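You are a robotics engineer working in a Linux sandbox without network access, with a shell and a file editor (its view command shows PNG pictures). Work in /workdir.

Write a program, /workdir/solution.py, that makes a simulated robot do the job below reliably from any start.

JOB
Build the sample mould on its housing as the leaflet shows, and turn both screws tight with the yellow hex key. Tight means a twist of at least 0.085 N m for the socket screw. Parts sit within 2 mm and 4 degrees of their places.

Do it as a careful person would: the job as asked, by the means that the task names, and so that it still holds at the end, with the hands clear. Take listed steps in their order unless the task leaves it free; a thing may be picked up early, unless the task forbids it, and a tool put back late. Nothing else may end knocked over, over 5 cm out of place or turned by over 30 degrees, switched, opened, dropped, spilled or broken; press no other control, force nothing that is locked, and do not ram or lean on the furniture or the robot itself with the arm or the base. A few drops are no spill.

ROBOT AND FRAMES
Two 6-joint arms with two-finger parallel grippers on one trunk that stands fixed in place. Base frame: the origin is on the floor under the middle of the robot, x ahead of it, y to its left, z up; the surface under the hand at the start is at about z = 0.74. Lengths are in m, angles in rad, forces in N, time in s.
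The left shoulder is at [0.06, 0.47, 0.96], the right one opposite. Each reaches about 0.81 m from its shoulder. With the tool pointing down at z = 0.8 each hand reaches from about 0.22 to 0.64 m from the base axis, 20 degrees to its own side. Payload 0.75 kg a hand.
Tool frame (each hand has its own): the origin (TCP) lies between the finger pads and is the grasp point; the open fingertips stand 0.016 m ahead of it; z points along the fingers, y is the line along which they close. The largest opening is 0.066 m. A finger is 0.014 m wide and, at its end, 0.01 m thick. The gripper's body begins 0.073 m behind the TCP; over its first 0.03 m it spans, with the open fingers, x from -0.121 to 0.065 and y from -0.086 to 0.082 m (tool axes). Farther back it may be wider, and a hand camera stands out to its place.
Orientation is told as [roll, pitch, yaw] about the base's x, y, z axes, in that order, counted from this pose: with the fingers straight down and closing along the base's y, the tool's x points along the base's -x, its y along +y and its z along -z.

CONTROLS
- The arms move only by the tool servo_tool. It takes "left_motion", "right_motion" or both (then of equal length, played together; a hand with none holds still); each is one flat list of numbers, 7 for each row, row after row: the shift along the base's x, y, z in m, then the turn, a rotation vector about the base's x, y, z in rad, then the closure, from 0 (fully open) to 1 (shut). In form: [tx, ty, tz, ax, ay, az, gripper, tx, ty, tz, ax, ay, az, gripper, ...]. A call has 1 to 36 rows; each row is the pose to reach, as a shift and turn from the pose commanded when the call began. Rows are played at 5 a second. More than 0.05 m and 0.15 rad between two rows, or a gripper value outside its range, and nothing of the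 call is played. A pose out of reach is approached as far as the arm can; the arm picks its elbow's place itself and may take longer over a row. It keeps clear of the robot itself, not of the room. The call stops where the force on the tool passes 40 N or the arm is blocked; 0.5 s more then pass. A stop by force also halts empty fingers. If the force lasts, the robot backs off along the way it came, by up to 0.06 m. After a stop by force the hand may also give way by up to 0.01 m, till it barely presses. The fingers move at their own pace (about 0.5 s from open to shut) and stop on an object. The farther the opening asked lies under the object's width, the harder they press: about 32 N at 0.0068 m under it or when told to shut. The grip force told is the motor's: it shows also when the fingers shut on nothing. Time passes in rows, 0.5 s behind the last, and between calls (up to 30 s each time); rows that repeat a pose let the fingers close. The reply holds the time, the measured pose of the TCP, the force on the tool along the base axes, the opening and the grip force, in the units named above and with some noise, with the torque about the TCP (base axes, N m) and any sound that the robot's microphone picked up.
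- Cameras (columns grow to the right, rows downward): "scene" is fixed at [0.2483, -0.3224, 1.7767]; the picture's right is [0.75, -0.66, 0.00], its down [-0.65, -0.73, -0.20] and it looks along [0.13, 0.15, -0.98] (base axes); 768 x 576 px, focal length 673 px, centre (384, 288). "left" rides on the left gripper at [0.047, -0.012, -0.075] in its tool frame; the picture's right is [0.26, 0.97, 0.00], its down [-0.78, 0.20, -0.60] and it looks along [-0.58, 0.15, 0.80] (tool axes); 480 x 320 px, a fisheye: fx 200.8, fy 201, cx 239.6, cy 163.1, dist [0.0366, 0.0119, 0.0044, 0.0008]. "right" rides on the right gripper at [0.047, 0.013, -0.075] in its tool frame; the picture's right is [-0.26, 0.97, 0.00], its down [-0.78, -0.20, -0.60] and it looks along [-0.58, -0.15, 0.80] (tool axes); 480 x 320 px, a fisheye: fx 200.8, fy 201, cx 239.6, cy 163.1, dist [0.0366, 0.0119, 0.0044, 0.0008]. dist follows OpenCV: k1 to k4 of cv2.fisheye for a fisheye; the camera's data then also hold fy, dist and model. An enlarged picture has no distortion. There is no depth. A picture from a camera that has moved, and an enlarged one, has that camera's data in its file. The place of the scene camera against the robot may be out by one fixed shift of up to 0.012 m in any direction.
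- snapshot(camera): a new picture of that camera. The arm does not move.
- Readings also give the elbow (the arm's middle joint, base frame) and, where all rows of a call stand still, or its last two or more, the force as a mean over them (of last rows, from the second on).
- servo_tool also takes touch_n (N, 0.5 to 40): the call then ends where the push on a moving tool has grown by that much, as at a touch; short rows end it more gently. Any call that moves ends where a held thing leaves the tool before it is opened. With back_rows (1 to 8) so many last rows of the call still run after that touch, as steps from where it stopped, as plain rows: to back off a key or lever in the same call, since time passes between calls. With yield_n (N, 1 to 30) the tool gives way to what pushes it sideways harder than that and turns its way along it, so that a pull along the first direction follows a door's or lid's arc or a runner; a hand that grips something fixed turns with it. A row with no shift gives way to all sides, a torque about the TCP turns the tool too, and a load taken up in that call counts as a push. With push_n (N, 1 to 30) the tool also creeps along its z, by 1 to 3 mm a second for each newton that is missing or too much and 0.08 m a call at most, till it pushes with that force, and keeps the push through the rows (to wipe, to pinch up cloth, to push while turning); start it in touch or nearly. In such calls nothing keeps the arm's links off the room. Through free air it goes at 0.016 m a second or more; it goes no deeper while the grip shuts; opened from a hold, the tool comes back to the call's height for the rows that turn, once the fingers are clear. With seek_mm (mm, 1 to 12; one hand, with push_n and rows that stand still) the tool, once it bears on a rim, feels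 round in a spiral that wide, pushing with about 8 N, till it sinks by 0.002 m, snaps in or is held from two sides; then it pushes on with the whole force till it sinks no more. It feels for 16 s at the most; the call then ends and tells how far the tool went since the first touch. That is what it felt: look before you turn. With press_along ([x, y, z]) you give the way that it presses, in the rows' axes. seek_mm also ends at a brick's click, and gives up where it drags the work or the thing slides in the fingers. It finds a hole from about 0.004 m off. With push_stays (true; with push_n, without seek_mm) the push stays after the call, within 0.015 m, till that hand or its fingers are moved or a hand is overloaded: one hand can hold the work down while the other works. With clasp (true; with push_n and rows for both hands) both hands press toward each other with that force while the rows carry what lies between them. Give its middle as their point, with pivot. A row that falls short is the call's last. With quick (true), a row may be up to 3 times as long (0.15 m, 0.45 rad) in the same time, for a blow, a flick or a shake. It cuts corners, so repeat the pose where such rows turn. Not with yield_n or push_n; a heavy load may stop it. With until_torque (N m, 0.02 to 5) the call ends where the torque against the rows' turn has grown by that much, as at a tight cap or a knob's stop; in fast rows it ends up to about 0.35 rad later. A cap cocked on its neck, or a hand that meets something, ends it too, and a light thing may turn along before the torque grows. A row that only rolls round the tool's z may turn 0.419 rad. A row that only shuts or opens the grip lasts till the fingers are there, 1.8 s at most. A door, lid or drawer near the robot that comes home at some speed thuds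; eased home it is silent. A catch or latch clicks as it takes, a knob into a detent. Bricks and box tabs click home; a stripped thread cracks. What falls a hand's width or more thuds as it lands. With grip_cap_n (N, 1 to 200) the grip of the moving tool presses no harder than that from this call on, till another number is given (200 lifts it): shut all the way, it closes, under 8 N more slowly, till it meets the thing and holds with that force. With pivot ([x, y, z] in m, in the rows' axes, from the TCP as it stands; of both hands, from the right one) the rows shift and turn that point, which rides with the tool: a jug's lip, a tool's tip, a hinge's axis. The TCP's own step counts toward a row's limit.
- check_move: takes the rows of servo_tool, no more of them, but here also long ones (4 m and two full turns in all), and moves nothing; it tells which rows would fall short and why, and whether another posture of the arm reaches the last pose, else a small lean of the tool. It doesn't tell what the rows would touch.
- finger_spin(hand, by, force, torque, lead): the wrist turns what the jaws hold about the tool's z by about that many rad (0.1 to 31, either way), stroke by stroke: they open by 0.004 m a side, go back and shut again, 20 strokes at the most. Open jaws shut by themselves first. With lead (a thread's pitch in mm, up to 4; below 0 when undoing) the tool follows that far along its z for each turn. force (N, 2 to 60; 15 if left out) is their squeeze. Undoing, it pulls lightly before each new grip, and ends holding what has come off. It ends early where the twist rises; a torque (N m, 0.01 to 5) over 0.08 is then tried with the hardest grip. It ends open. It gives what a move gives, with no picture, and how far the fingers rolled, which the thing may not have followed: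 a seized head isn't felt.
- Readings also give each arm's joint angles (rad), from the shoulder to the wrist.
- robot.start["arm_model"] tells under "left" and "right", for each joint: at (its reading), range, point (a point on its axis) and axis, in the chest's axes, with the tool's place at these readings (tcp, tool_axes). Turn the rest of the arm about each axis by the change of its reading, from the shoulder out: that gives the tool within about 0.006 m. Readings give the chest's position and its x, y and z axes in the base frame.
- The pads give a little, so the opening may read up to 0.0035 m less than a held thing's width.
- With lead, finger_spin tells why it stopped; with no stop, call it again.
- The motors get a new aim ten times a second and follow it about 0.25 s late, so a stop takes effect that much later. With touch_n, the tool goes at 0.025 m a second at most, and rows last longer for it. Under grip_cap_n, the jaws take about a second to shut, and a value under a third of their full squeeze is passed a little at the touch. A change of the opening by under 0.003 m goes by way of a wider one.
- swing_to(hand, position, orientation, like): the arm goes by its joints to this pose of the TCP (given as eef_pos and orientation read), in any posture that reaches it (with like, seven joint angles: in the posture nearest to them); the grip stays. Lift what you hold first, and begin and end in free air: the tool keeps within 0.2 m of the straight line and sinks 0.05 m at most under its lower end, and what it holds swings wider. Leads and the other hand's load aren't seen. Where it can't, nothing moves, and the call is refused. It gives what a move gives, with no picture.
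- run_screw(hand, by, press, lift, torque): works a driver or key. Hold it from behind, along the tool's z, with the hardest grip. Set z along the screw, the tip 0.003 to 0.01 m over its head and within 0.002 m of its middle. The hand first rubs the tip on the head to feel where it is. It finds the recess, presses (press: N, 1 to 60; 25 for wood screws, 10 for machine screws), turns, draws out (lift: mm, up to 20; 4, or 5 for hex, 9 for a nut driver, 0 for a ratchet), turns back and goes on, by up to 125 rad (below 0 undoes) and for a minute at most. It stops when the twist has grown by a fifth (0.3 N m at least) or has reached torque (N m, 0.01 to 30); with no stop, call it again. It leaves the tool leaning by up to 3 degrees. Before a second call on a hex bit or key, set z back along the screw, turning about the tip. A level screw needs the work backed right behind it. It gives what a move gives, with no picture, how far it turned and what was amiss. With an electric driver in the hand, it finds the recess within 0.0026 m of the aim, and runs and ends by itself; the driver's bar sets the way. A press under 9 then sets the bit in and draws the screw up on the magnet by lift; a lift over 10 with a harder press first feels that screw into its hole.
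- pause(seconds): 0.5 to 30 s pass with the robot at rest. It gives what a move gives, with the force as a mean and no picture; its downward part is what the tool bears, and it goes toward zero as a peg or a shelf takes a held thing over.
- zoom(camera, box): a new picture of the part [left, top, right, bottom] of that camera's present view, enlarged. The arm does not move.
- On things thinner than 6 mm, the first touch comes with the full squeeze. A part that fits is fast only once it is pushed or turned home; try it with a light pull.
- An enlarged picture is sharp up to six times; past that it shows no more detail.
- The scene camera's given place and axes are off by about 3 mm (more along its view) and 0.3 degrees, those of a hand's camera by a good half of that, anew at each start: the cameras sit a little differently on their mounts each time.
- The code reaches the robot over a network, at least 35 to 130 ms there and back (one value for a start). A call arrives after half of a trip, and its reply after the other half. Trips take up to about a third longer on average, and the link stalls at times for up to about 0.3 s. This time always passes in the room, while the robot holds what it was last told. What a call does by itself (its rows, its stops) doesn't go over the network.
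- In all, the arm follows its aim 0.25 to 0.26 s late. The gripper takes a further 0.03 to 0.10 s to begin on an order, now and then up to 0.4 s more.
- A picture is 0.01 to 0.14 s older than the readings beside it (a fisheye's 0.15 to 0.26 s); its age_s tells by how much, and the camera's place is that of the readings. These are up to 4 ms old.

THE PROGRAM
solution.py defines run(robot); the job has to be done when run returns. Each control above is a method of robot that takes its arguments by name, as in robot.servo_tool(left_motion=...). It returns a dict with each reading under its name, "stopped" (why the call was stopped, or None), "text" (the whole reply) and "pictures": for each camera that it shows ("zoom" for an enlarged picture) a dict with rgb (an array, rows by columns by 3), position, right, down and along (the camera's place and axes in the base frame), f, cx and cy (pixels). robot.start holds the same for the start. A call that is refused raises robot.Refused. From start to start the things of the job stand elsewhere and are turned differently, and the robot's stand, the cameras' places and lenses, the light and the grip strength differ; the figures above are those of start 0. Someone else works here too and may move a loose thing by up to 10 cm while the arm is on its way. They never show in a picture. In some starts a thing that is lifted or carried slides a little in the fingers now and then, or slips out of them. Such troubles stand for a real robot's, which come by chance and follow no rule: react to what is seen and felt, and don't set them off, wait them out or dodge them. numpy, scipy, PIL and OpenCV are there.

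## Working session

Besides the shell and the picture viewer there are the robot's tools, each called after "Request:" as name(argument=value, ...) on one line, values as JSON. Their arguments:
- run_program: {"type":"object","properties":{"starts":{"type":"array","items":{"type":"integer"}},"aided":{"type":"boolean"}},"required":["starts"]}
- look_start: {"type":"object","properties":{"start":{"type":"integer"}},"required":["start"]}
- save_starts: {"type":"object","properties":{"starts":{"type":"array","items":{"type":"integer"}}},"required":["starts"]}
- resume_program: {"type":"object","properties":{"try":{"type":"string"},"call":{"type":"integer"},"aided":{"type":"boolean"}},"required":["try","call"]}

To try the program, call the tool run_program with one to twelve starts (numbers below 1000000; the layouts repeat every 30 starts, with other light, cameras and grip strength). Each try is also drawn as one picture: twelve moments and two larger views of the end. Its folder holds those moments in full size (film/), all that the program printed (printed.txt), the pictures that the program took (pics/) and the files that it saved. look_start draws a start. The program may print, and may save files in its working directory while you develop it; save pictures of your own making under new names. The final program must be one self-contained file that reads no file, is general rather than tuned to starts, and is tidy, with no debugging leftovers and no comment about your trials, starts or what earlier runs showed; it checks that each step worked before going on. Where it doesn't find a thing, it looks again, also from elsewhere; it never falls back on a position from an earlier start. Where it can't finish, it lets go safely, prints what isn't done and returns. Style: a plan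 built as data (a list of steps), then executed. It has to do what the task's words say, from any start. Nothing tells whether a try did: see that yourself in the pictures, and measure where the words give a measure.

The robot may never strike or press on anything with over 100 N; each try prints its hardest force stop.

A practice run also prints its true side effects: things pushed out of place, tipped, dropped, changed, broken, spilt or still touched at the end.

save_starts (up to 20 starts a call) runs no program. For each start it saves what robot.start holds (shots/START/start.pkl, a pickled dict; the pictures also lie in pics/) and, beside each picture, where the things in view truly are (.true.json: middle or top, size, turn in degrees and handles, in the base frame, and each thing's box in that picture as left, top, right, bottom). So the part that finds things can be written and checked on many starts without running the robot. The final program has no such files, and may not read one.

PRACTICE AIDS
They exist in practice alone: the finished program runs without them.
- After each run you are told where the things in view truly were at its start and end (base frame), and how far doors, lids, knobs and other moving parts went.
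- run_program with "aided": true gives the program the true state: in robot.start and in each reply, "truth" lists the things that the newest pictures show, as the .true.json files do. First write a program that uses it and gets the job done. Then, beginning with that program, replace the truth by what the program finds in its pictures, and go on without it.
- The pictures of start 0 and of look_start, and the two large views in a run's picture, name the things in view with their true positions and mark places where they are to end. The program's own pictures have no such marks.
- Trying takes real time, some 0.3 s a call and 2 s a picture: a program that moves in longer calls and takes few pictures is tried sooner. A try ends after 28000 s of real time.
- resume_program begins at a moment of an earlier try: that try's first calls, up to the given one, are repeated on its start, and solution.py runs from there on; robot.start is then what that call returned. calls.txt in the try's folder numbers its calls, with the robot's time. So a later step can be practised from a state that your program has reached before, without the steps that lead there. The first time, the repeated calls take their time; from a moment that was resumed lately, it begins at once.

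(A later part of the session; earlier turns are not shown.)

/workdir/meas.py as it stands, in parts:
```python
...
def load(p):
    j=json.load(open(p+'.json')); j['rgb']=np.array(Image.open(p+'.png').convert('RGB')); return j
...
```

```bash
cd /workdir; cat src/g_cell.py src/h_grips.py
```

```text
# ---------------------------------------------------------------- the work cell: free paths and looks

class Thing(Node):
    def __init__(self, kind, T):
        super().__init__(T, shape=SHAPES[kind])
        self.kind, self.fixed = kind, False

    @property
    def middle(self):
        return carry(self.world, self.shape.middle)

    @property
    def corners(self):
        return carry(self.world, self.shape.corners)


class Obstacles:
    """Bodies to keep clear of, and the table."""

    def __init__(self, bodies, table=TABLE):
        self.bodies, self.table = [(shape, T, inv(T)) for shape, T in bodies], table
        corners = [carry(T, shape.corners) for shape, T in bodies]
        self.low = np.array([c.min(0) for c in corners]).reshape(-1, 3)
        self.high = np.array([c.max(0) for c in corners]).reshape(-1, 3)

    def room(self, bodies, within):
        """How near these bodies come to an obstacle, up to a limit."""
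        for shape, T in bodies:
            corners, back = carry(T, shape.corners), inv(T)
            low, high = corners.min(0), corners.max(0)
            within = min(within, low[2] - self.table)
            reach = max(within, 0)
            for k in np.flatnonzero(((self.low < high + reach) & (self.high > low - reach)).all(1)):
                other, place, other_back = self.bodies[k]
                within = min(within, other.distance(carry(other_back @ T, shape.skeleton), reach),
                             shape.distance(carry(back @ place, other.skeleton), reach))
        return within


def tool_pose(position, yaw, tilt=0.0):
    """The tool pointing down and, by the tilt, towards the heading that its camera looks in."""
    return pose(position, rot(UP * yaw) @ rot([0, -tilt, 0]) @ TOOL_DOWN)


class Cell:
    """The robot and all that is known of the things before it."""

    def __init__(self, robot):
        self.robot, self.belief, self.things = robot, Belief(), []
        self.arms = [Arm(robot, side, self.belief) for side in ('left', 'right')]
        self.arms[0].other, self.arms[1].other = self.arms[::-1]
        self.overview = robot.start['pictures']['scene']
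        self.scene = Node(camera_pose(self.overview))
        self.belief.enter(self.scene, spread_of((5, 5, 8), 0.3))

    def add(self, kind, T, spread):
        thing = Thing(kind, T)
        self.things.append(thing)
        self.belief.enter(thing, spread)
        return thing

    def all_of(self, kind):
        return [thing for thing in self.things if thing.kind == kind]

    def obstacles(self, without=(), table=TABLE):
        bodies = [(t.shape, t.world) for t in self.things if t not in without and t.parent not in self.arms]
        return Obstacles(bodies + [(PLATFORM, np.eye(4))], table)

    # -- moving

    def raised(self, arm, q, height):
        """The posture with the wrist lifted round the shoulder, and the tool turned as before."""
        T, points, axes = arm.chain.frames(q)
        wrist = points[3] - points[0]
        lifted = arm.chain.ik(shifted(T, rot(-axes[1] * height / norm(wrist)) @ wrist - wrist))
        return q if lifted is None or np.abs(lifted - q).max() > 1.2 else lifted

    def tucked(self, arm, q):
        """The posture drawn in towards the shoulder, high above the table."""
        return np.array([q[0], -0.35, 1.75, 0, 1.5, q[5]])

    def routes(self, arm, goal):
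        start = arm.q
        if np.abs(goal - start).max() < 0.5:
            yield [start, goal]
        for height in (0.04, 0.09, 0.15, 0.22):
            yield [start, self.raised(arm, start, height), self.raised(arm, goal, height), goal]
        for height in (0.08, 0.16):
            ends = [self.raised(arm, q, height) for q in (start, goal)]
            for middle in ([(start + goal) / 2], [start, goal]):
                yield [start, ends[0]] + [self.tucked(arm, q) for q in middle] + [ends[1], goal]

    def rows_along(self, arm, corners):
        """Joint readings along a route, one to a row, with rounded corners and a soft start and stop."""
        fine = np.vstack([np.linspace(a, b, 9)[:-1] for a, b in zip(corners, corners[1:])] + corners[-1:])
        poses = [arm.chain.fk(q) for q in fine]
        steps = [gap(a, b) for a, b in zip(poses, poses[1:])]
        clock = np.cumsum([0] + [max(norm(s[:3]) / 0.036, norm(s[3:]) / 0.125, 1e-6) for s in steps])
        times = np.linspace(0, clock[-1], int(clock[-1]) + 2)
        rows = np.array([np.interp(times, clock, column) for column in fine.T]).T
        padded = np.vstack([rows[:1], rows, rows[-1:], rows[-1:]])
        return (padded[:-2] + padded[1:-1] + padded[2:]) / 3

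    def free_route(self, arm, goal):
        obstacles, partner = self.obstacles(), Obstacles(arm.other.bodies(), 0)
        ends = [(arm.true_pose(q)[:3, 3], obstacles.room(arm.bodies(q), 0.02)) for q in (arm.q, goal)]
        apart = min(0.045, 0.8 * partner.room(arm.bodies(), 0.06))

        def free(q):
            bodies = arm.bodies(q)
            margin = min([0.02] + [0.7 * room - MM + 0.15 * norm(bodies[0][1][:3, 3] - at) for at, room in ends])
            return obstacles.room(bodies, 0.02) >= margin and partner.room(bodies, 0.05) >= apart

        for corners in self.routes(arm, goal):
            rows = self.rows_along(arm, corners)
            if all(free(q) for q in rows[::-1]) and all(free(q) for q in (rows[1:] + rows[:-1]) / 2):
                return list(rows)
        return None

    def travel(self, arm, T):
        """Bring the tool to a pose by a free path; the other arm makes way if need be."""
        goal = arm.joints_for(T)
        if goal is None or arm.chain.room(goal) < 0:
            raise Trouble(f'the {arm.side} hand cannot reach its place')
        rows = self.free_route(arm, goal)
        if rows is None and not self.parked(arm.other):
            self.park(arm.other, alone=True)
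            rows = self.free_route(arm, goal)
        self.go(arm, rows)

    def go(self, arm, rows):
        if rows is None:
            raise Trouble(f'the {arm.side} hand has no free path')
        arm.follow(rows + rows[-1:])

    def rest_pose(self, arm):
        return tool_pose([0.15, arm.sign * 0.72, 1.08], arm.sign * 1.2)

    def parked(self, arm):
        return norm(gap(arm.T, self.rest_pose(arm))[:3]) < 0.06

    def park(self, arm, alone=False):
        if self.parked(arm):
            return
        if alone:
            self.go(arm, self.free_route(arm, arm.joints_for(self.rest_pose(arm))))
        else:
            self.travel(arm, self.rest_pose(arm))

    # -- looking

    def zoom(self, camera, pixels, size, least, node):
        """An enlarged view that takes in these pixels."""
        low, high = pixels.min(0), pixels.max(0)
        extent = np.minimum(np.maximum(high - low, least), size)
        corner = np.clip((low + high - extent) / 2, 0, size - extent)
        box = [int(v) for v in np.r_[corner, corner + extent]]
        picture = self.robot.zoom(camera=camera, box=box)['pictures']['zoom']
        return View(picture, node, [body for arm in self.arms for body in arm.bodies(loaded=False)])

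    def hand_view(self, arm, points, margin=10):
        arm.rest()
        size = arm.lens[2]
        pixels = arm.fisheye(points)
        pixels = np.clip(np.vstack([pixels - margin, pixels + margin]), size * [0.14, 0.02], size * [0.86, 0.98])
        return self.zoom(arm.side, pixels, size, 56, arm.camera)

    def scene_view(self, points, margin=8):
        whole = View(self.overview, self.scene)
        pixels = whole.project(points)[0]
        return self.zoom('scene', np.vstack([pixels - margin, pixels + margin]), whole.size, whole.size / 6, self.scene)

    def study(self, views, things, sure=(), least=0.45, tries=800):
        """Fit the things to the views. If the views bear them out, and each sure one too, learn from it."""
        things = [t for t in things if any(v.inside(v.project(t.corners)[0], -20).any() for v in views) or t in sure]
        if not things:
            return False
        fit = self.belief.fit(views, things, self.things).run(tries)
        if min([fit.quality()] + [fit.quality([thing]) for thing in sure]) < least:
            fit.undo()
            return False
        self.belief.absorb(fit)
        return True

    def sights(self):
        return [thing for thing in self.things if thing.kind != 'leaflet']

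    def landmarks(self):
        return [thing for thing in self.things if thing.fixed and thing.kind != 'leaflet']

    def find_fingertips(self, arm):
        """Learn where the camera sits against the open fingers."""
        tips = Node(np.eye(4), arm, fingertip_shape(arm.width / MM))
        view = self.hand_view(arm, carry(arm.T, np.vstack(tips.shape.lines)))
        view.screens = []
        fit = self.belief.fit([view], [tips]).run(2000)
        if fit.quality() < 0.7:
            fit.undo()
            return False
        self.belief.absorb(fit)
        return True

    def calibrate(self, arm):
        """Learn the arm's errors from wide views of the table in different postures."""
        bearing = np.arctan2(*(self.housing.middle - arm.chain.shoulder)[1::-1])
        for k, (reach, swing, yaw, tilt) in enumerate(((0.33, 0, 0, 0.2), (0.42, 0.4, -1.2, 0.3), (0.36, -0.15, 1.3, 0))):
            position = arm.chain.shoulder + reach * heading(bearing + arm.sign * swing) - UP * (0.01 + 0.015 * k)
            self.travel(arm, tool_pose(position, bearing + arm.sign * yaw, tilt))
            if k == 0:
                self.find_fingertips(arm)
            view = self.hand_view(arm, carry(arm.camera.world, [[-0.7, -0.6, 1], [0.7, 0.45, 1]]), 0)
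            self.study([view], self.sights(), tries=2000)

    def vantage(self, arm, marks, avoid):
        """A pose from which this arm sees the marks well, and across the other arm's line of sight."""
        target = marks.mean(0)
        options = [arm.T]
        for distance, azimuth, slope, angle in product((0.17, 0.23, 0.3, 0.4), range(0, 360, 20), (20, 35, 50), (40, 52)):
            T = tool_pose((0, 0, 0), azimuth * DEG, (90 - slope - angle) * DEG)
            way = heading(azimuth * DEG) * np.cos(slope * DEG) - UP * np.sin(slope * DEG)
            options.append(shifted(T, target - distance * way - carry(T, arm.camera.T[:3, 3])))
        eyes = (np.array(options) @ arm.camera.T)[:, :3, 3]
        distances = np.linalg.norm(target - eyes, axis=1)
        alike = (target - eyes) @ unit(target - arm.other.camera.world[:3, 3]) / distances
        costs = 0.5 * strain(arm, np.array(options)) + (distances / 0.2) ** 2 + 5 * alike ** 2
        framed = np.abs(arm.fisheye(marks) / arm.lens[2] - 0.5).max() < 0.33
        costs[0] += -1.5 if framed else np.inf
        obstacles, partner, best = self.obstacles(), Obstacles(avoid, 0), (np.inf, None)
        for k in np.argsort(costs):
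            if costs[k] >= best[0]:
                break
            q = arm.joints_for(options[k])
            bodies = [] if q is None else arm.bodies(q)
            if bodies and obstacles.room(bodies, 0.03) >= 0.03 and partner.room(bodies, 0.06) >= 0.06:
                seen = in_sight(eyes[k], marks, [body[:2] for body in obstacles.bodies], bodies[:1] + avoid[:3])
                best = min(best, (costs[k] + 8 * (1 - seen.mean()) ** 2, k))
        return None if best[1] is None else options[best[1]]


# ---------------------------------------------------------------- choosing grips

# Two faces to press on: their heading, distance, half length and heights, and how low the fingertips may end.
Pinch = namedtuple('Pinch', 'turn width half heights lows')
Grip = namedtuple('Grip', 'T width cost')
Hop = namedtuple('Hop', 'arm width take give')
Stop = namedtuple('Stop', 'station T tool opening')

PINCHES = {
    'ejector plate': [Pinch(0, 50, 50, (0, 10), (2,))],
    'retainer plate': [Pinch(0, 50, 50, (0, 10), (2,))],
    'core plate': [Pinch(0, 50, 70, (0, 20), (4, 10))],
    'cavity plate': [Pinch(0, 50, 70, (0, 20), (4, 10))],
    'insert': [Pinch(0, 32, 23, (0, 16), (3, 9.5)), Pinch(90, 46, 16, (0, 16), (3,))],
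    'bush': [Pinch(0, 26, 27, (11.5, 19.2), (13,)), Pinch(90, 54, 13, (11.5, 19.2), (9, 13))],
    'pin': [Pinch(0, 6, 0, (5, 71), (14, 24, 34, 46))],
    'spring': [Pinch(0, 19.6, 0, (0, 29), (4, 11))],
    'screw': [Pinch(0, 10, 0, (14, 20), (10, 12.5))],
    'key': [Pinch(0, 16, 35, (88, 104), (84,))],
}
PAD_POINTS = np.array([(x, 0, z) for x in range(-5, 8) for z in range(-5, 16)]) * MM
FINGERTIP = np.array([2, 0, 15]) * MM
HOP_COST = 5.0


@lru_cache(None)
def grips_of(kind):
    """The tool's poses against a part that hold it well, each with a cost."""
    grips, part = {}, Obstacles([(SHAPES[kind], np.eye(4))], -1)
    for pinch, tilt in product(PINCHES[kind], np.arange(-60, 91, 10) * DEG):
        offsets = [x for x in (0, -12, 12, -24, 24) if abs(x) <= pinch.half / 2]
        for low, offset, depth in product(pinch.lows, offsets, (4,) if pinch.half else (11, 5, 1, -2)):
            tip = np.array([offset + depth * np.sin(tilt), 0, low + 7 * abs(np.sin(tilt)) + 1]) * MM
            T = tool_pose(tip, 0, tilt) @ pose(-FINGERTIP)
            x, _, z = carry(T, PAD_POINTS).T / MM
            touch = (np.abs(x) <= max(pinch.half, 1)) & (z >= pinch.heights[0]) & (z <= pinch.heights[1])
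            T = flat((0, 0, 0), pinch.turn * DEG) @ T
            hand = hand_shape(round(pinch.width) + 6, 1)
            if touch.sum() > 3 and part.room([(hand, T)], 0.003) > 0.0022:
                lever = np.hypot(x[touch].std(), z[touch].std())
                cost = (2.5 / lever) ** 2 + (x[touch].mean() / 12) ** 2 + (low / 40) ** 2 * (kind == 'pin')
                grips[tuple(np.round(T / (2 * MM)).ravel())] = Grip(T, pinch.width * MM, cost)
    return list(grips.values())


@lru_cache(None)
def spins_of(kind):
    """The turns that leave a part as it was."""
    count = 2 if PINCHES[kind][0].half else 12
    spins = [flat((0, 0, 0), 2 * np.pi * k / count) for k in range(count)]
    if kind == 'spring':
        spins += [turned(S, [0, np.pi, 0], SHAPES[kind].middle) for S in spins]
    return np.array(spins)


def strain(arm, tools):
    """How awkward these poses of the tool are for the arm; infinite where it can't take them."""
    q = arm.chain.postures(nudged(np.eye(4), -np.r_[arm.errors[6:9], 0, 0, 0]) @ tools)
    reach = (arm.chain.upper + arm.chain.fore) * np.cos((q[..., 2] - arm.chain.crook) / 2)
    room = arm.chain.room(q - arm.errors[:6])
    cost = (np.maximum(reach - 0.52, 0) / 0.035) ** 2 + (np.maximum(0.7 - q[..., 4], 0) / 0.2) ** 2
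    cost += (np.maximum(0.4 - room, 0) / 0.2) ** 2 + (1 + tools[..., 2, 2]) * 1.5
    return np.where((reach < 0.598) & (room > 0.1) & (q[..., 4] > 0.2), cost, np.inf)


class Station:
    """A pose in which a part is taken or put, and what each grip of each arm costs there.

    The costs are hopeful at first; check() adds what the things round about have to say.
    """

    def __init__(self, arms, kind, T, obstacles, lift, spares=(14, 7), extra=0.0):
        self.arms, self.grips, self.T = arms, grips_of(kind), T
        self.obstacles, self.lift, self.spares = obstacles, lift, spares
        self.poses = T @ spins_of(kind)
        self.tools = self.poses[:, None] @ np.array([grip.T for grip in self.grips])
        solids = hand_shape(min(66, round(PINCHES[kind][0].width) + spares[-1]), 1).solids
        fingers, body = (self.tools[..., 2, :3] @ np.vstack([solid.corners for solid in part]).T
                         + self.tools[..., 2, 3:] - TABLE for part in (solids[:4], solids[4:]))
        above = (fingers.min(-1) > 0.8 * MM) & (body.min(-1) > 8 * MM)
        self.cost = np.full((2,) + above.shape, np.inf)
        for cost, arm in zip(self.cost, arms):
            low = self.tools[above]
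            cost[above] = extra + np.maximum(strain(arm, low), strain(arm, pose(UP * lift) @ low))
        self.least = self.cost.min(1).ravel()
        self.stops = {}

    def room(self, arm, tool, opening):
        hand, room = hand_shape(round(opening / MM), arm.sign), 0.006
        for height in np.linspace(0, self.lift, int(self.lift / 0.016) + 2):
            room = self.obstacles.room([(hand, shifted(tool, UP * height))], room)
            if room < 1.2 * MM:
                break
        return room

    def check(self, choice):
        """The best way to take this arm and grip here, or None if the check has changed its cost."""
        side, g = divmod(choice, len(self.grips))
        index = side, self.cost[side, :, g].argmin(), g
        if index in self.stops:
            return self.stops[index]
        arm, tool, width = self.arms[side], self.tools[index[1:]], self.grips[g].width
        q, options = arm.joints_for(tool), [(np.inf, 0)]
        shut = self.room(arm, tool, width - MM)
        if shut > 1.2 * MM and q is not None and self.obstacles.room(arm.bodies(q)[1:3], 0.01) >= 0.01:
            for k, spare in enumerate(self.spares):
                opening = min(WIDEST, width + spare * MM)
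                room = min(shut, self.room(arm, tool, opening))
                options.append((1.5 * k + ((0.006 - room) / 0.003) ** 2 if room > 1.2 * MM else np.inf, opening))
        cost, opening = min(options)
        self.cost[index] += cost
        self.least = self.cost.min(1).ravel()
        self.stops[index] = Stop(self, self.poses[index[1]], tool, opening)
        return None


def cheapest_chain(source, relays, goals, limit=60.0):
    """The cheapest hops from the source to a goal, by way of two relays at most; None if there are none."""
    stations = relays + goals
    gripping = np.tile([grip.cost for grip in source.grips], 2) + HOP_COST
    for _ in range(4000):
        least = np.array([station.least for station in stations])
        holding, layers, best = source.least + gripping, [], (limit, None, None)
        for hop in range(3 if relays else 1):
            choices = (holding + least).argmin(1)
            arrived = (holding + least).min(1)
            goal = len(relays) + arrived[len(relays):].argmin()
            best = min(best, (arrived[goal], hop, goal), key=lambda option: option[0])
            leaving = (arrived[:, None] + least + gripping)[:max(len(relays), 1)]
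            layers.append((choices, leaving.argmin(0)))
            holding = leaving.min(0)
        _, last, end = best
        if last is None:
            return None
        chain = []
        for hop in range(last, -1, -1):
            choice = layers[hop][0][end]
            begin = layers[hop - 1][1][choice] if hop else None
            side, g = divmod(choice, len(source.grips))
            chain.insert(0, Hop(source.arms[side], source.grips[g].width,
                                (stations[begin] if hop else source).check(choice), stations[end].check(choice)))
            end = begin
        if all(hop.take and hop.give for hop in chain):
            return chain
    return None
```

```bash
cd /workdir; cat src/j_handle.py src/k_build.py src/y_dev.py e11.py; cat lg.py
```

```text
# ---------------------------------------------------------------- taking and putting

ON_TABLE = spread_of((1.5, 1.5, 0.05), (0.1, 0.1, 2))
IN_HAND = (1.0, 0.15, 1.0), (0.4, 2, 0.4)
SLIDE = (0.7, 0.03, 0.7), (0.1, 1.5, 0.1)
SEATED = spread_of((0.4, 0.4, 0.15), (0.3, 0.3, 0.6))


class Handler(Cell):
    """Takes parts and puts them down."""

    def lift_for(self, thing):
        return np.ptp(thing.corners[:, 2]) + 0.016

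    def source(self, thing):
        return Station(self.arms, thing.kind, thing.world, self.obstacles([thing], 0), self.lift_for(thing))

    def relays(self, thing):
        """Free places on the table for a part, upright or lying as it does now."""
        obstacles, stations = self.obstacles([thing], 0), []
        attitudes = [pose(UP * TABLE)] + [shifted(thing.world, -thing.middle * [1, 1, 0])] * int(tilt_of(thing.world) > 0.2)
        turns = range(0, 180 if PINCHES[thing.kind][0].half else 1, 30), range(0, 360, 30)
        for x, y in product(np.arange(0.27, 0.55, 0.045), np.arange(-0.45, 0.36, 0.05)):
            for attitude, yaws in zip(attitudes, turns):
                for yaw in yaws:
                    T = flat((x, y, 0), yaw * DEG) @ attitude
                    room = obstacles.room([(thing.shape, T)], 0.04)
                    if room > 0.015 and carry(T, thing.shape.corners)[:, 0].min() > 0.23:
                        stations.append(Station(self.arms, thing.kind, T, obstacles, self.lift_for(thing),
                                                extra=((0.04 - room) / 0.02) ** 2))
        return stations

    def chain_to(self, thing, goals):
        source = self.source(thing)
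        return cheapest_chain(source, [], goals, 17.0) or cheapest_chain(source, self.relays(thing), goals)

    def inspect(self, arm, thing):
        """Measure a part from the hand, with what lies round it."""
        around = thing.middle + box_corners((-1, 1), (-1, 1), (0,)) * 0.035
        view = self.hand_view(arm, np.vstack([thing.corners, around]))
        if not self.study([view], self.sights(), [thing]):
            raise Trouble(f'the {thing.kind} is not where it was')

    def attach(self, arm, thing, grip):
        """The pads have centred the part and turned it square to themselves."""
        planned = inv(grip)
        step = gap(planned, inv(arm.T) @ thing.world)
        middle = carry(inv(arm.T), thing.middle) * [1, 0, 1] + carry(planned, thing.shape.middle) * [0, 1, 0]
        T = nudged(planned, step * [0, 0, 0, 0, 1, 0])
        thing.T, thing.parent = shifted(T, middle - carry(T, thing.shape.middle)), arm
        arm.held, arm.gripped = thing, arm.width
        self.belief.enter(thing, self.in_grip(thing, *IN_HAND))

    def in_grip(self, thing, shift, turn):
        """The spread of a held part that may shift along the tool's axes and turn about the pads."""
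        back = inv(thing.T)
        lever = np.eye(6)
        lever[:3, 3:] = np.cross(carry(back, FINGERTIP / 2), np.eye(3)).T
        return lever @ spread_of(shift, turn, back[:3, :3]) @ lever.T

    def detach(self, arm, parent, T, spread):
        thing, arm.held = arm.held, None
        thing.T, thing.parent = T, parent
        self.belief.enter(thing, spread)

    def pick(self, thing, hop):
        arm, station = hop.arm, hop.take.station
        grip = inv(station.T) @ hop.take.tool
        arm.opening = hop.take.opening
        arm.play([arm.command] * 2)
        self.travel(arm, shifted(thing.world @ grip, UP * station.lift))
        self.belief.loosen(thing, ON_TABLE)
        self.inspect(arm, thing)
        arm.glide(shifted(thing.world @ grip, UP * min(station.lift - 0.01, 0.03)), 0.02)
        arm.glide(shifted(thing.world @ grip, UP * 0.006), 0.012)
        self.inspect(arm, thing)
        arm.glide(shifted(thing.world @ grip, UP * MM))
        arm.settle(thing.world @ grip, FINGERTIP, 1.0, 0.8)
        arm.grip(max(hop.width - 0.009, 0))
        if not -4.2 * MM < arm.width - hop.width < 2 * MM:
            arm.grip(hop.take.opening)
            arm.glide(shifted(arm.T, UP * station.lift))
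            raise Trouble(f'the {arm.side} hand missed the {thing.kind}')
        self.attach(arm, thing, grip)
        arm.glide(shifted(arm.T, UP * min(station.lift, 0.04)), 0.015)
        self.inspect(arm, thing)

    def release(self, arm, hop, parent, T, spread):
        self.detach(arm, parent, T, spread)
        arm.grip(hop.give.opening, 0.004)
        arm.glide(shifted(arm.T, UP * hop.give.station.lift), 0.02)

    def put(self, thing, hop):
        """Set the held part down on the table."""
        arm = hop.arm
        goal = hop.give.T @ inv(hop.take.T) @ hop.take.station.T
        self.travel(arm, shifted(goal, UP * 0.025) @ inv(thing.T))
        for height in (0.006, -0.0007):
            self.belief.loosen(thing, self.in_grip(thing, *SLIDE))
            self.inspect(arm, thing)
            arm.glide(shifted(goal, UP * height) @ inv(thing.T), 0.01, free=height > 0)
        self.release(arm, hop, None, shifted(goal, (thing.middle - carry(goal, thing.shape.middle)) * [1, 1, 0]), ON_TABLE)
        self.inspect(arm, thing)


# ---------------------------------------------------------------- building

# A part's place in the housing's axes, and the heights of its foot at which it meets something on its way; in mm.
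Seat = namedtuple('Seat', 'kind x z gates within')


class Builder(Handler):
    """Sets parts into the mould."""

    def seat_station(self, seat, thing):
        T = self.housing.world @ pose(np.array([seat.x, 0, seat.z]) * MM)
        return Station(self.arms, seat.kind, T, self.obstacles([thing], 0), (seat.gates[0] - seat.z + 14) * MM, (7, 4))

    def fetch(self, seat):
        """Take up a part for this seat, by way of the table if need be; return it and its last hop."""
        for _ in range(4):
            chains = [(thing, self.chain_to(thing, [self.seat_station(seat, thing)]))
                      for thing in self.all_of(seat.kind) if thing.parent is None]
            chains = [(thing, chain) for thing, chain in chains if chain]
            if not chains:
                raise Trouble(f'no grip leads the {seat.kind} to its place')
            thing, chain = min(chains, key=lambda option: len(option[1]))
            self.pick(thing, chain[0])
            if len(chain) == 1:
                return thing, chain[0]
            self.put(thing, chain[0])
        raise Trouble(f'the {seat.kind} does not come within reach')

    def marks(self, seat, height):
        half = np.abs(SHAPES[seat.kind].corners[:, :2]).max(0) / MM + 2
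        xs, ys = seat.x + half[0] * np.array([-1, 0, 1]), half[1] * np.array([-1, 1])
        return carry(self.housing.world, box_corners(xs, ys, (height + 2,)) * MM)

    def post_helper(self, arm, seat, lowest):
        q = arm.joints_for(lowest)
        avoid = arm.bodies(loaded=False) + ([] if q is None else arm.bodies(q, loaded=False))
        T = self.vantage(arm.other, self.marks(seat, seat.gates[0]), avoid)
        if T is not None and T is not arm.other.T:
            rows = self.free_route(arm.other, arm.other.joints_for(T))
            if rows is not None:
                self.go(arm.other, rows)

    def watch(self, arm, thing, seat):
        """Measure a part against the mould with every camera that sees them."""
        around = box_corners((seat.x - 35, seat.x + 35), (-27, 27), (seat.gates[0] - 15, seat.gates[0] + 5))
        points = np.vstack([thing.corners, carry(self.housing.world, around * MM)])
        arm.other.rest()
        views = [self.hand_view(arm, points), self.scene_view(points)]
        if np.abs(arm.other.fisheye(points).mean(0) / arm.other.lens[2] - 0.5).max() < 0.35:
            views.append(self.hand_view(arm.other, points))
        if not self.study(views, [t for t in self.things if t is thing or self.housing in t.lineage()], [thing]):
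            raise Trouble(f'the {thing.kind} is not seen where it should be')

    def insert(self, thing, hop, seat):
        arm = hop.arm
        goal = inv(hop.give.station.T) @ hop.give.T @ inv(hop.take.T) @ hop.take.station.T
        goal = pose(np.array([seat.x, 0, seat.z]) * MM) @ goal
        foot = carry(inv(goal), np.array([seat.x, 0, seat.z]) * MM)

        def aim(height, aside=(0, 0)):
            return self.housing.world @ shifted(goal, np.r_[aside, height - seat.z] * MM) @ inv(thing.T)

        def reached():
            return carry(inv(self.housing.world) @ thing.world, foot)[2] / MM

        def lower(aside):
            """Go down, slowly and only when well aimed at each gate, till the part stops."""
            heights = []
            while len(heights) < 60:
                height, point = reached(), carry(thing.T, foot)
                ahead = height - max([gate for gate in seat.gates if gate < height + 3] + [seat.z])
                astray = norm(arm.miss(aim(height, aside), point)[:2]) / MM
                log('  lower', round(height, 1), mmdeg(arm.miss(aim(height, aside), point)), arm.wrench[:3])
                step = min(2.5, ahead + 0.5 - 1.5 * (astray - seat.within)) if ahead > 0.5 else 2.5
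                heights.append(height if step > 2 else np.inf)
                if height < seat.z + 0.2 or len(heights) > 4 and max(heights[-5:]) - height < 0.35:
                    break
                if ahead > 7 and not (len(heights) > 1 and heights[-2] - height < 0.7):
                    arm.step_to(arm.joints_for(aim(height - min(ahead - 4, 8), aside)), free=False)
                else:
                    arm.creep(aim(height - step, aside), point)
            return reached() < seat.z + 1.5

        self.travel(arm, aim(seat.gates[0] + 14))
        self.post_helper(arm, seat, aim(seat.z))
        self.belief.loosen(thing, self.in_grip(thing, *SLIDE))
        self.watch(arm, thing, seat)
        arm.glide(aim(seat.gates[0] + 3.5), 0.006)
        for attempt in range(12):
            self.watch(arm, thing, seat)
            if lower((0, 0)):
                break
            log(' STUCK', reached())
            arm.glide(aim(reached() + 3.5), free=False)
            self.belief.loosen(thing, self.in_grip(thing, *SLIDE))
        else:
            raise Trouble(f'the {thing.kind} does not go in')
        self.release(arm, hop, self.housing, goal, SEATED)
        self.watch(arm, thing, seat)

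    def mount(self, seat):
        thing, hop = self.fetch(seat)
        self.insert(thing, hop, seat)


SEATS = [Seat('ejector plate', 0, 16, (104,), 0.8), Seat('pin', -13, 20, (26,), 0.2), Seat('pin', 13, 20, (26,), 0.2),
         Seat('retainer plate', 0, 26, (104, 91), 0.8), Seat('spring', -38, 36, (104,), 0.8), Seat('spring', 38, 36, (104,), 0.8),
         Seat('core plate', 0, 66, (104, 91), 0.8), Seat('insert', 0, 78, (91, 86), 0.3), Seat('cavity plate', 0, 86, (104, 94), 0.8),
         Seat('bush', 0, 94.5, (106,), 0.2), Seat('screw', -18, 106, (113.7,), 0.3), Seat('screw', 18, 106, (113.7,), 0.3)]


import pickle, time, os, sys, traceback
LOGF = open('log.txt', 'w')
CALLS = [0]
NOW = [0.0]
def mmdeg(g): return np.round(np.r_[g[:3] / MM, g[3:] / DEG], 2)
np.set_printoptions(precision=4, suppress=True, linewidth=200)
def log(*a):
    print(f'[{CALLS[0]} {NOW[0]:.0f}s]', *a, file=LOGF, flush=True)
class Spy:
    def __init__(s, robot):
        s.r = robot; s.start = robot.start; s.Refused = robot.Refused; s.truth = robot.start.get('truth')
    def __getattr__(s, n):
        f = getattr(s.r, n)
        def g(**k):
            r = f(**k); CALLS[0] += 1; NOW[0] = r.get('time') or NOW[0]; s.last = r
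            if r.get('truth'): s.truth = r['truth']
            if r.get('stopped'): log('STOPPED', n, r['stopped'])
            for line in r.get('text', '').split('\n'):
                if any(w in line for w in ('sound', 'heard', 'short', 'reach')): log('NOTE', line[:200])
            return r
        return g
def overlay(view, things, blockers=()):
    im = np.ascontiguousarray(view.rgb.astype(np.uint8))
    for t in things:
        tr = Trace(view, t, list(dict.fromkeys(list(things) + list(blockers))), [], 5)
        for p in tr.pixels: cv2.circle(im, tuple(np.round(p * 16).astype(int).tolist()), 10, (255, 0, 255), -1, cv2.LINE_AA, 4)
    return im
os.makedirs('ov', exist_ok=True)
_zoom = Cell.zoom
def zoom(s, camera, *a):
    v = _zoom(s, camera, *a); v.tag = f'{CALLS[0]:04d}_{camera[0]}'; v.shown = []
    return v
Cell.zoom = zoom
_run = Fit.run
def frun(s, *a, **k):
    t0 = time.process_time(); _run(s, *a, **k)
    if all(hasattr(v, 'tag') for v in s.views) and not QUIET[0]:
        off = s.offset().reshape(-1, 6)
        log('fit', [v.tag for v in s.views], f'Q={s.quality():.2f} cpu={time.process_time() - t0:.1f}',
            ' '.join(f"{getattr(t, 'kind', '?')[:7]}:{s.quality([t]):.2f}/{s.seen.get(t, 0)}" for t in s.things if s.seen.get(t, 0)),
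            '|', ' '.join(f"{getattr(n, 'kind', getattr(n, 'side', 'cam'))[:7]}{np.round(mmdeg(o), 1).tolist()}" for n, o in zip(s.free, off) if np.abs(mmdeg(o)).max() > 0.5))
        for v in s.views:
            v.shown = list(dict.fromkeys(v.shown + s.things))
            cv2.imwrite(f'ov/{v.tag}.jpg', overlay(v, v.shown, s.blockers)[..., ::-1], [1, 88])
    return s
QUIET = [False]
Fit.run = frun
NAMES = {'ejector plate': 'ejector plate', 'retainer plate': 'retainer plate', 'core plate': 'core plate', 'core insert': 'insert',
         'cavity plate': 'cavity plate', 'sprue bush': 'bush', 'ejector pin': 'pin', 'return spring': 'spring', 'socket screw': 'screw'}
def from_truth(cell, tr=None):
    tr = tr or cell.robot.start['truth']
    pin = max((t['centre'] for t in tr if t['name'] == 'ejector pin'), key=lambda c: c[1]); o = np.array([pin[0], pin[1], TABLE])
    for kind, d in (('housing', (.17, -.205)), ('pin rack', (0, -.055)), ('screw rack', (-.015, -.475)), ('key stand', (.09, -.585))):
        cell.add(kind, flat(o + [*d, 0], -90 * DEG), spread_of((1, 1, .05), (.02, .02, .3)) if kind != 'screw rack' else spread_of((8, 8, .05), (.02, .02, .3))).fixed = True
    cell.add('key', flat(o + [.09, -.585, .004], -90 * DEG), spread_of((1, 1, .1), (1, 1, 2)))
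    cell.add('leaflet', flat(o + [.46, -.205, 0], -90 * DEG), spread_of(1, 1)).fixed = True
    for t in tr:
        if t['name'] in NAMES:
            cell.add(NAMES[t['name']], flat([*t['centre'][:2], t['foot_top_z'][0]], t['yaw'] * DEG), spread_of((1, 1, .05), (.1, .1, 1)))
    cell.housing = cell.all_of('housing')[0]
class _Pk(pickle.Pickler):
    def persistent_id(s, o):
        if isinstance(o, Spy): return ('robot', 0)
        if isinstance(o, type) and globals().get(o.__name__) is o: return ('cls', o.__name__)
        if isinstance(o, Shape):
            for k, v in SHAPES.items():
                if v is o: return ('shape', k)
            return ('none', 0)
def checkpoint(cell, name, extra=None):
    with open(f'ck_{name}.pkl', 'wb') as f: _Pk(f).dump((cell, CALLS[0], extra))
    log('CHECKPOINT', name, CALLS[0])
def restore(path, robot):
    class U(pickle.Unpickler):
        def persistent_load(s, p):
            return {'robot': lambda: robot, 'cls': lambda: globals()[p[1]], 'shape': lambda: SHAPES[p[1]], 'none': lambda: None}[p[0]]()
    cell, CALLS[0], extra = U(open(path, 'rb')).load()
    for arm in cell.arms: arm.shape = hand_shape(round(arm.width / MM), arm.sign)
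    return cell, extra
def describe(chain):
    if not chain: return 'none'
    def one(s): return f"{np.round(s.T[:2, 3], 2).tolist()} dir{np.round(s.tool[:3, 2], 2).tolist()} op{s.opening / MM:.0f}"
    return ' ; '.join(f"{h.arm.side} G{np.round((inv(h.take.T) @ h.take.tool)[:3, 3] / MM).tolist()} {one(h.take)} -> {one(h.give)}" for h in chain)
_chain_to = Handler.chain_to
def chain_to(s, thing, goals):
    t0 = time.process_time(); c = _chain_to(s, thing, goals); log('chain', thing.kind, f'cpu={time.process_time() - t0:.1f}', describe(c)); return c
Handler.chain_to = chain_to
_grip = Arm.grip
def grip(s, *a):
    T = s.T; w = _grip(s, *a); log('grip', s.side, round(a[0] / MM, 1), '->', round(w / MM, 1), mmdeg(gap(T, s.T))); return w
Arm.grip = grip

def refind(cell, kind):
    for arm in cell.arms: cell.park(arm)
    cell.robot.snapshot(camera='scene')
    for t in cell.robot.truth:
        if NAMES.get(t['name']) == kind and all(norm(x.middle[:2] - t['centre'][:2]) > .004 for x in cell.all_of(kind)):
            x = max((x for x in cell.all_of(kind) if x.parent is None), key=lambda x: min(norm(x.middle[:2] - u['centre'][:2]) for u in cell.robot.truth if NAMES.get(u['name']) == kind))
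            x.T = flat([*t['centre'][:2], t['foot_top_z'][0]], t['yaw'] * DEG); cell.belief.enter(x, ON_TABLE); log('refound', kind, t['centre'])
REC = []
_call = Arm.call
def call(s, control, **k):
    q0, t0 = s.q, NOW[0]; r = _call(s, control, **k)
    REC.append(dict(n=CALLS[0], side=s.side, control=control, q0=q0, q=s.q, dt=NOW[0] - t0, wrench=s.wrench, held=getattr(s.held, 'kind', None), stopped=r['stopped'], cmd=s.command))
    return r
Arm.call = call
_check = Arm.check
def check(s, r):
    REC[-1]['cmd'] = s.command; _check(s, r)
Arm.check = check
def dump(): pickle.dump(REC, open('rec.pkl', 'wb'))
def run(robot):
    cell=Builder(Spy(robot)); from_truth(cell); L,R=cell.arms
    try:
        cell.park(R); cell.calibrate(L); cell.park(L); cell.calibrate(R)
        for arm in cell.arms: log(arm.side,arm.errors[:6]/DEG,arm.errors[6:9]/MM,mmdeg(arm.errors[9:]))
        checkpoint(cell,'0')
        for k,seat in enumerate(SEATS):
            log('#####',seat.kind)
            try: cell.mount(seat)
            except Trouble as e:
                if 'not where' not in str(e) or L.held or R.held: raise
                log('TROUBLE',e); refind(cell,seat.kind); cell.mount(seat)
            checkpoint(cell,str(k+1))
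    except Trouble as e:
        log('TROUBLE',e); print('TROUBLE',e)
import sys,re
# compact log view: lg.py run [from_call [to_call]] [-l] 
a=[x for x in sys.argv[1:] if not x.startswith('-')]; full='-l' in sys.argv; nofit='-n' in sys.argv
lo=int(a[1]) if len(a)>1 else 0; hi=int(a[2]) if len(a)>2 else 1e9
buf=[]
def flush():
    if buf: print('   lower',' '.join(buf)); buf.clear()
for l in open(f'/workdir/runs/{a[0]}/log.txt'):
    m=re.match(r'\[(\d+) ',l)
    if m and not lo<=int(m.group(1))<=hi: continue
    if ' lower ' in l and not full:
        v=[float(x) for x in re.findall(r'-?\d+\.?\d*',l.split('lower')[1])]
        buf.append(f'{v[0]:.1f}({(v[1]**2+v[2]**2)**.5:.1f})'); continue
    if ' fit ' in l:
        if nofit: continue
        if not full:
            l=re.sub(r"\['(\d+)_.*?\]",r'',l); h,_,t=l.partition('|'); l=h[:75]+'|'+t
    flush(); print(re.sub(r' +',' ',l.rstrip())[:230])
flush()
```

View /workdir/start0/pics/000_scene.png

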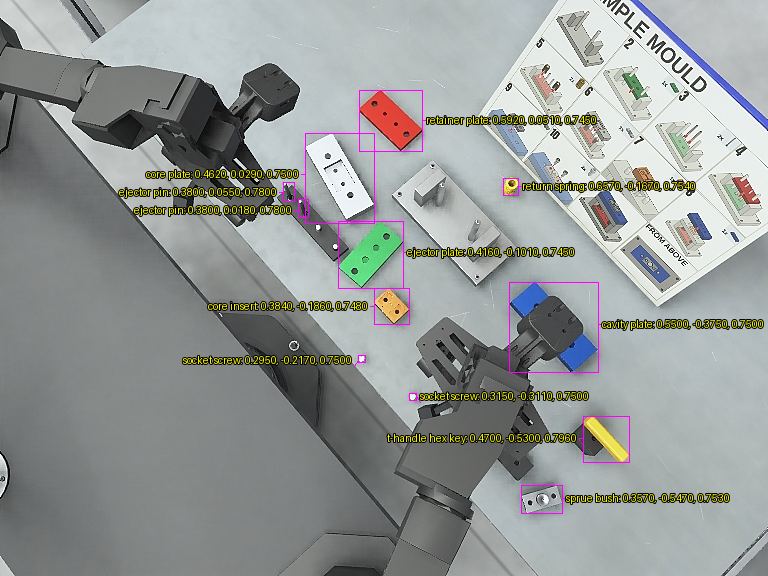

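```bash
cd /workdir; cat e12.py; python3 lg.py 017_start63 60 420 -n; cat t4.py; ls runs runs/019*
```

```text
def run(robot):
    cell=Builder(Spy(robot)); from_truth(cell); L,R=cell.arms
    cell.park(L); cell.calibrate(R)
    def sweep(rs):
      for r in rs:
        T=tool_pose(R.chain.shoulder*[1,1,0]+heading(.2)*r+[0,0,.89],.2,.7)
        try:
            R.follow(R.line_to(shifted(T,UP*.02),.03)); R.step_to(R.joints_for(T),False); down=(R.q-R.command)*1e3
            for k in range(4):
                q0=R.q; c=R.command.copy(); c[1]=min(c[1],R.q[1]-R.band(R.q)[1][1])-.012; c[2]=R.q[2]-R.band(R.q)[1][2]-.004*(k+1); R.swing(c)
                log(r,k,'down',down[1:5].round(),'lag',((R.q-R.command)*1e3)[1:5].round(),'band',(R.band(R.q)[:,1]*1e3).round(),'moved',((R.q-q0)*1e3)[1:3].round(),R.wrench[:3])
        except Trouble as e: log('TROUBLE',e)
    cell.travel(R,tool_pose(R.chain.shoulder*[1,1,0]+heading(.2)*.45+[0,0,.92],.2,.7))
    sweep((.5,.7))
    th=cell.all_of('cavity plate')[0]
    cell.pick(th,cell.chain_to(th,[cell.seat_station(SEATS[8],th)])[0])
    cell.travel(R,tool_pose(R.chain.shoulder*[1,1,0]+heading(.2)*.45+[0,0,.92],.2,.7))
    sweep((.5,.58,.62,.66,.7))
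    dump()
[73 116s] grip right 41.0 -> 49.6 [-0.09 -0.7 -0.55 -0.37 0.06 0.2 ]
   lower 105.9(0.4) 106.3(0.5) 106.3(0.8) 105.6(0.6) 104.7(0.5) 104.0(0.3) 101.8(0.5) 98.7(0.2) 91.3(0.4) 83.9(0.3) 76.2(0.5) 68.1(0.3) 60.2(0.5) 53.2(0.5) 46.0(0.2) 37.9(0.5) 30.3(0.4) 22.9(0.4) 22.5(0.2) 22.3(0.2) 21.0(0.3) 19.9(0.4) 18.2(0.2) 18.0(0.2) 18.0(0.2) 17.5(0.3) 17.4(0.3) 17.4(0.3) 17.4(0.4) 17.3(0.3)
[130 170s] grip right 57.0 -> 56.6 [ 0.3 0. 0.59 0.06 -0.07 0.03]
[144 179s] CHECKPOINT 1 144
[144 179s] ##### pin
[144 179s] chain pin cpu=1.1 right G[-1.0, 0.0, 41.0] [0.33, 0.01] dir[0.0, 0.17, -0.98] op20 -> [0.5, -0.19] dir[0.0, 0.17, -0.98] op13
[144 179s] chain pin cpu=0.5 right G[-1.0, 0.0, 31.0] [0.33, -0.03] dir[0.09, 0.15, -0.98] op20 -> [0.5, -0.19] dir[0.0, 0.17, -0.98] op13
[163 208s] grip right 0.0 -> 4.5 [-0.08 -0.1 0.41 -0.06 -0. 0.11]
   lower 28.7(2.3) 29.0(0.7) 30.2(2.0) 30.2(2.9) 30.2(2.0) 29.1(1.3) 28.9(1.1) 28.7(0.9) 28.5(0.5) 27.2(0.6) 26.4(1.4) 26.2(1.8) 26.0(1.6) 23.2(0.3) 21.1(1.0) 21.3(0.7) 21.0(1.0) 21.2(1.1) 21.2(1.1) 21.2(1.1) 21.2(0.7) 21.1(0.8) 21.2(0.7) 21.0(1.1) 21.3(1.0) 21.2(1.1) 21.3(0.2) 21.4(0.9) 21.4(1.1) 21.4(1.1) 21.4(0.5) 21.2(1.1) 21.5(1.0) 21.3(1.0) 21.4(0.6) 21.3(0.7) 21.2(1.1) 21.3(1.1) 21.4(1.0) 21.3(0.9) 21.1(1.0) 21.2(1.0) 21.2(0.8) 21.1(0.8) 21.1(0.8) 21.0(0.9) 21.2(0.9) 21.1(0.8) 20.9(0.1) 21.5(0.9) 21.0(0.8) 21.1(0.8) 21.0(0.9) 21.2(0.5) 21.1(0.8) 21.2(0.8) 21.1(0.7) 20.9(1.0) 21.4(0.4) 21.3(1.0)
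[245 282s] grip right 13.0 -> 13.3 [ 0.5 -0.31 0.51 -0.06 0. 0.17]
[252 285s] CHECKPOINT 2 252
[252 285s] ##### pin
[252 285s] chain pin cpu=2.6 right G[3.0, -0.0, 31.0] [0.33, -0.03] dir[-0.09, 0.15, -0.98] op20 -> [0.5, -0.21] dir[0.0, -0.17, -0.98] op13
[269 316s] grip right 0.0 -> 5.3 [ 0.84 -0.82 0.02 -0.21 0. 0.02]
   lower 29.4(0.4) 29.5(1.0) 28.6(0.6) 28.6(1.1) 28.6(2.2) 28.8(0.6) 30.1(2.0) 29.9(2.1) 29.9(0.8) 29.8(0.9) 28.8(0.6) 27.6(1.0) 27.4(1.6) 27.7(0.7) 27.6(0.4) 28.8(1.4) 28.6(1.9) 28.5(1.1) 28.1(1.0) 28.0(0.7) 27.4(0.4) 27.6(0.6) 27.9(1.0) 27.5(0.9) 27.4(0.2) 25.9(0.2) 24.5(0.1) 22.6(0.4) 20.9(0.6) 20.9(0.7) 20.9(0.7) 20.9(0.7) 20.9(0.7) 20.8(0.9) 21.0(0.6) 20.9(0.8) 21.0(0.8) 20.9(0.8) 20.9(0.7) 20.8(0.7) 20.9(0.7) 20.8(0.6) 20.9(0.6) 20.9(0.6) 20.6(0.7) 20.9(0.5) 20.7(0.5) 21.0(0.3) 20.9(0.2) 20.9(1.1) 21.3(0.8) 21.3(0.4) 21.3(0.4) 21.3(0.4) 20.9(1.0) 21.2(0.5) 21.1(0.9) 21.3(0.2) 21.2(0.5) 20.9(1.0)
[352 394s] grip right 13.0 -> 12.7 [-0.23 0.59 0.37 0.23 0.12 -0.13]
[359 397s] CHECKPOINT 3 359
[359 397s] ##### retainer plate
[359 397s] chain retainer plate cpu=1.5 left G[6.0, 0.0, 19.0] [0.61, 0.19] dir[0.21, -0.27, -0.94] op64 -> [0.4, -0.0] dir[-0.0, -0.34, -0.94] op64 ; right G[-2.0, 0.0, 20.0] [0.4, -0.0] dir[0.0, 0.34, -0.94] op64 -> [0.5, -0.2] 
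[375 419s] grip left 41.0 -> 49.7 [-0.01 0.32 0.41 0.25 0.06 -0.02]
[393 438s] grip left 64.0 -> 63.9 [ 0.01 -0.4 0.29 -0.11 -0.17 0. ]
[398 441s] chain retainer plate cpu=0.6 right G[-2.0, 0.0, 20.0] [0.41, -0.0] dir[-0.0, 0.34, -0.94] op64 -> [0.5, -0.2] dir[0.0, 0.34, -0.94] op57
[413 464s] grip right 41.0 -> 49.7 [-0.56 -0.55 0.32 -0.25 0.2 0.13]
from dev import *
import os; os.chdir('/tmp'); exec(open('/workdir/src/y_dev.py').read()); os.chdir('/workdir')
log=print
class Fake:
    def __init__(s,n):
        s.start=pickle.load(open(f'shots/{n}/start.pkl','rb')); s.Refused=Exception
        tr={}
        for f in glob.glob(f'shots/{n}/pics/*.true.json'):
            d=json.load(open(f)); d=d if isinstance(d,list) else d.get('things',d)
            for t in d: tr[(t['name'],tuple(t['centre']))]=t
        s.start['truth']=list(tr.values())
if __name__=='__main__':
  for n in map(int,sys.argv[1:]):
    print('=== start',n)
    cell=Builder(Fake(n)); from_truth(cell)
    for seat in SEATS:
        th=[t for t in cell.all_of(seat.kind) if t.parent is None]
        if not th: continue
        cell.chain_to(th[0],[cell.seat_station(seat,th[0])])
        th[0].parent=cell.housing; th[0].T=pose(np.array([seat.x,0,seat.z])*MM)
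runs:
002_start0
003_start0
004_start0
005_start0
006_start0
006_start30
006_start60
007_start0
007_start5
007_start60
008_start0
009_start0
009_start3
010_start0
011_start0
012_start0
013_start3
013_start33
014_start3
015_start3
016_start3
016_start33
017_start33
017_start63
018_start63
018_start93
019_start63

runs/019_start63:
calls.txt
film
film.png
log.txt
ov
pics
printed.txt
rec.pkl
solution.py
```

```bash
cd /workdir; cat > rad.py <<'E'
import json,glob,numpy as np
for s in range(20):
    tr={}
    for f in glob.glob(f'shots/{s}/pics/*scene*.true.json')+glob.glob(f'shots/{s}/pics/*left*.true.json')+glob.glob(f'shots/{s}/pics/*right*.true.json'):
        d=json.load(open(f)); d=d if isinstance(d,list) else d.get('things',d)
        for t in d: tr[(t['name'],tuple(t['centre']))]=t
    out=[]
    for (n,c),t in sorted(tr.items()):
        r=[np.hypot(c[0]-.06,c[1]-y) for y in(.47,-.47)]
        if n!='leaflet' and min(r)>.6:
            k=int(np.argmin(r)); b=np.degrees(np.arctan2(c[1]-(.47,-.47)[k],c[0]-.06))
            out.append(f"{n[:9]}({c[0]:.2f},{c[1]:.2f}) {'LR'[k]}{min(r):.2f} a{(t['yaw']-b+90)%180-90:.0f}")
    print(s,len(tr),'; '.join(out))
E
python3 rad.py
```

```text
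0 13 retainer (0.59,0.05) L0.68 a-49; return sp(0.66,-0.17) R0.67 a-61
1 13 core plat(0.59,0.17) L0.61 a-32
2 14 
3 13 core plat(0.56,0.03) L0.67 a-69; retainer (0.60,0.19) L0.61 a-25
4 13 
5 13 sprue bus(0.60,-0.19) R0.61 a-16
6 13 core plat(0.66,0.30) L0.62 a12; ejector p(0.57,0.12) L0.62 a17; socket sc(0.61,-0.22) R0.60 a73
7 13 retainer (0.54,0.06) L0.63 a49
8 13 core plat(0.54,0.05) L0.64 a-50
9 14 core plat(0.51,-0.01) R0.64 a-28
10 13 core plat(0.65,0.12) L0.69 a37; ejector p(0.55,-0.02) R0.66 a-70; return sp(0.57,0.05) L0.66 a-65
11 13 core plat(0.60,0.15) L0.63 a39; retainer (0.67,0.26) L0.65 a-71
12 13 core inse(0.59,-0.16) R0.61 a-38
13 12 core plat(0.57,0.07) L0.65 a81; return sp(0.60,-0.16) R0.62 a11; sprue bus(0.62,-0.24) R0.60 a-86
14 12 retainer (0.50,-0.03) R0.62 a-8; return sp(0.58,0.04) L0.67 a52; socket sc(0.67,-0.49) R0.61 a76
15 14 return sp(0.59,0.10) L0.64 a34
16 13 core plat(0.54,0.07) L0.62 a15
17 13 cavity pl(0.65,-0.34) R0.60 a32; return sp(0.57,-0.01) R0.68 a87
18 11 core inse(0.50,0.00) L0.64 a33
19 13 
```

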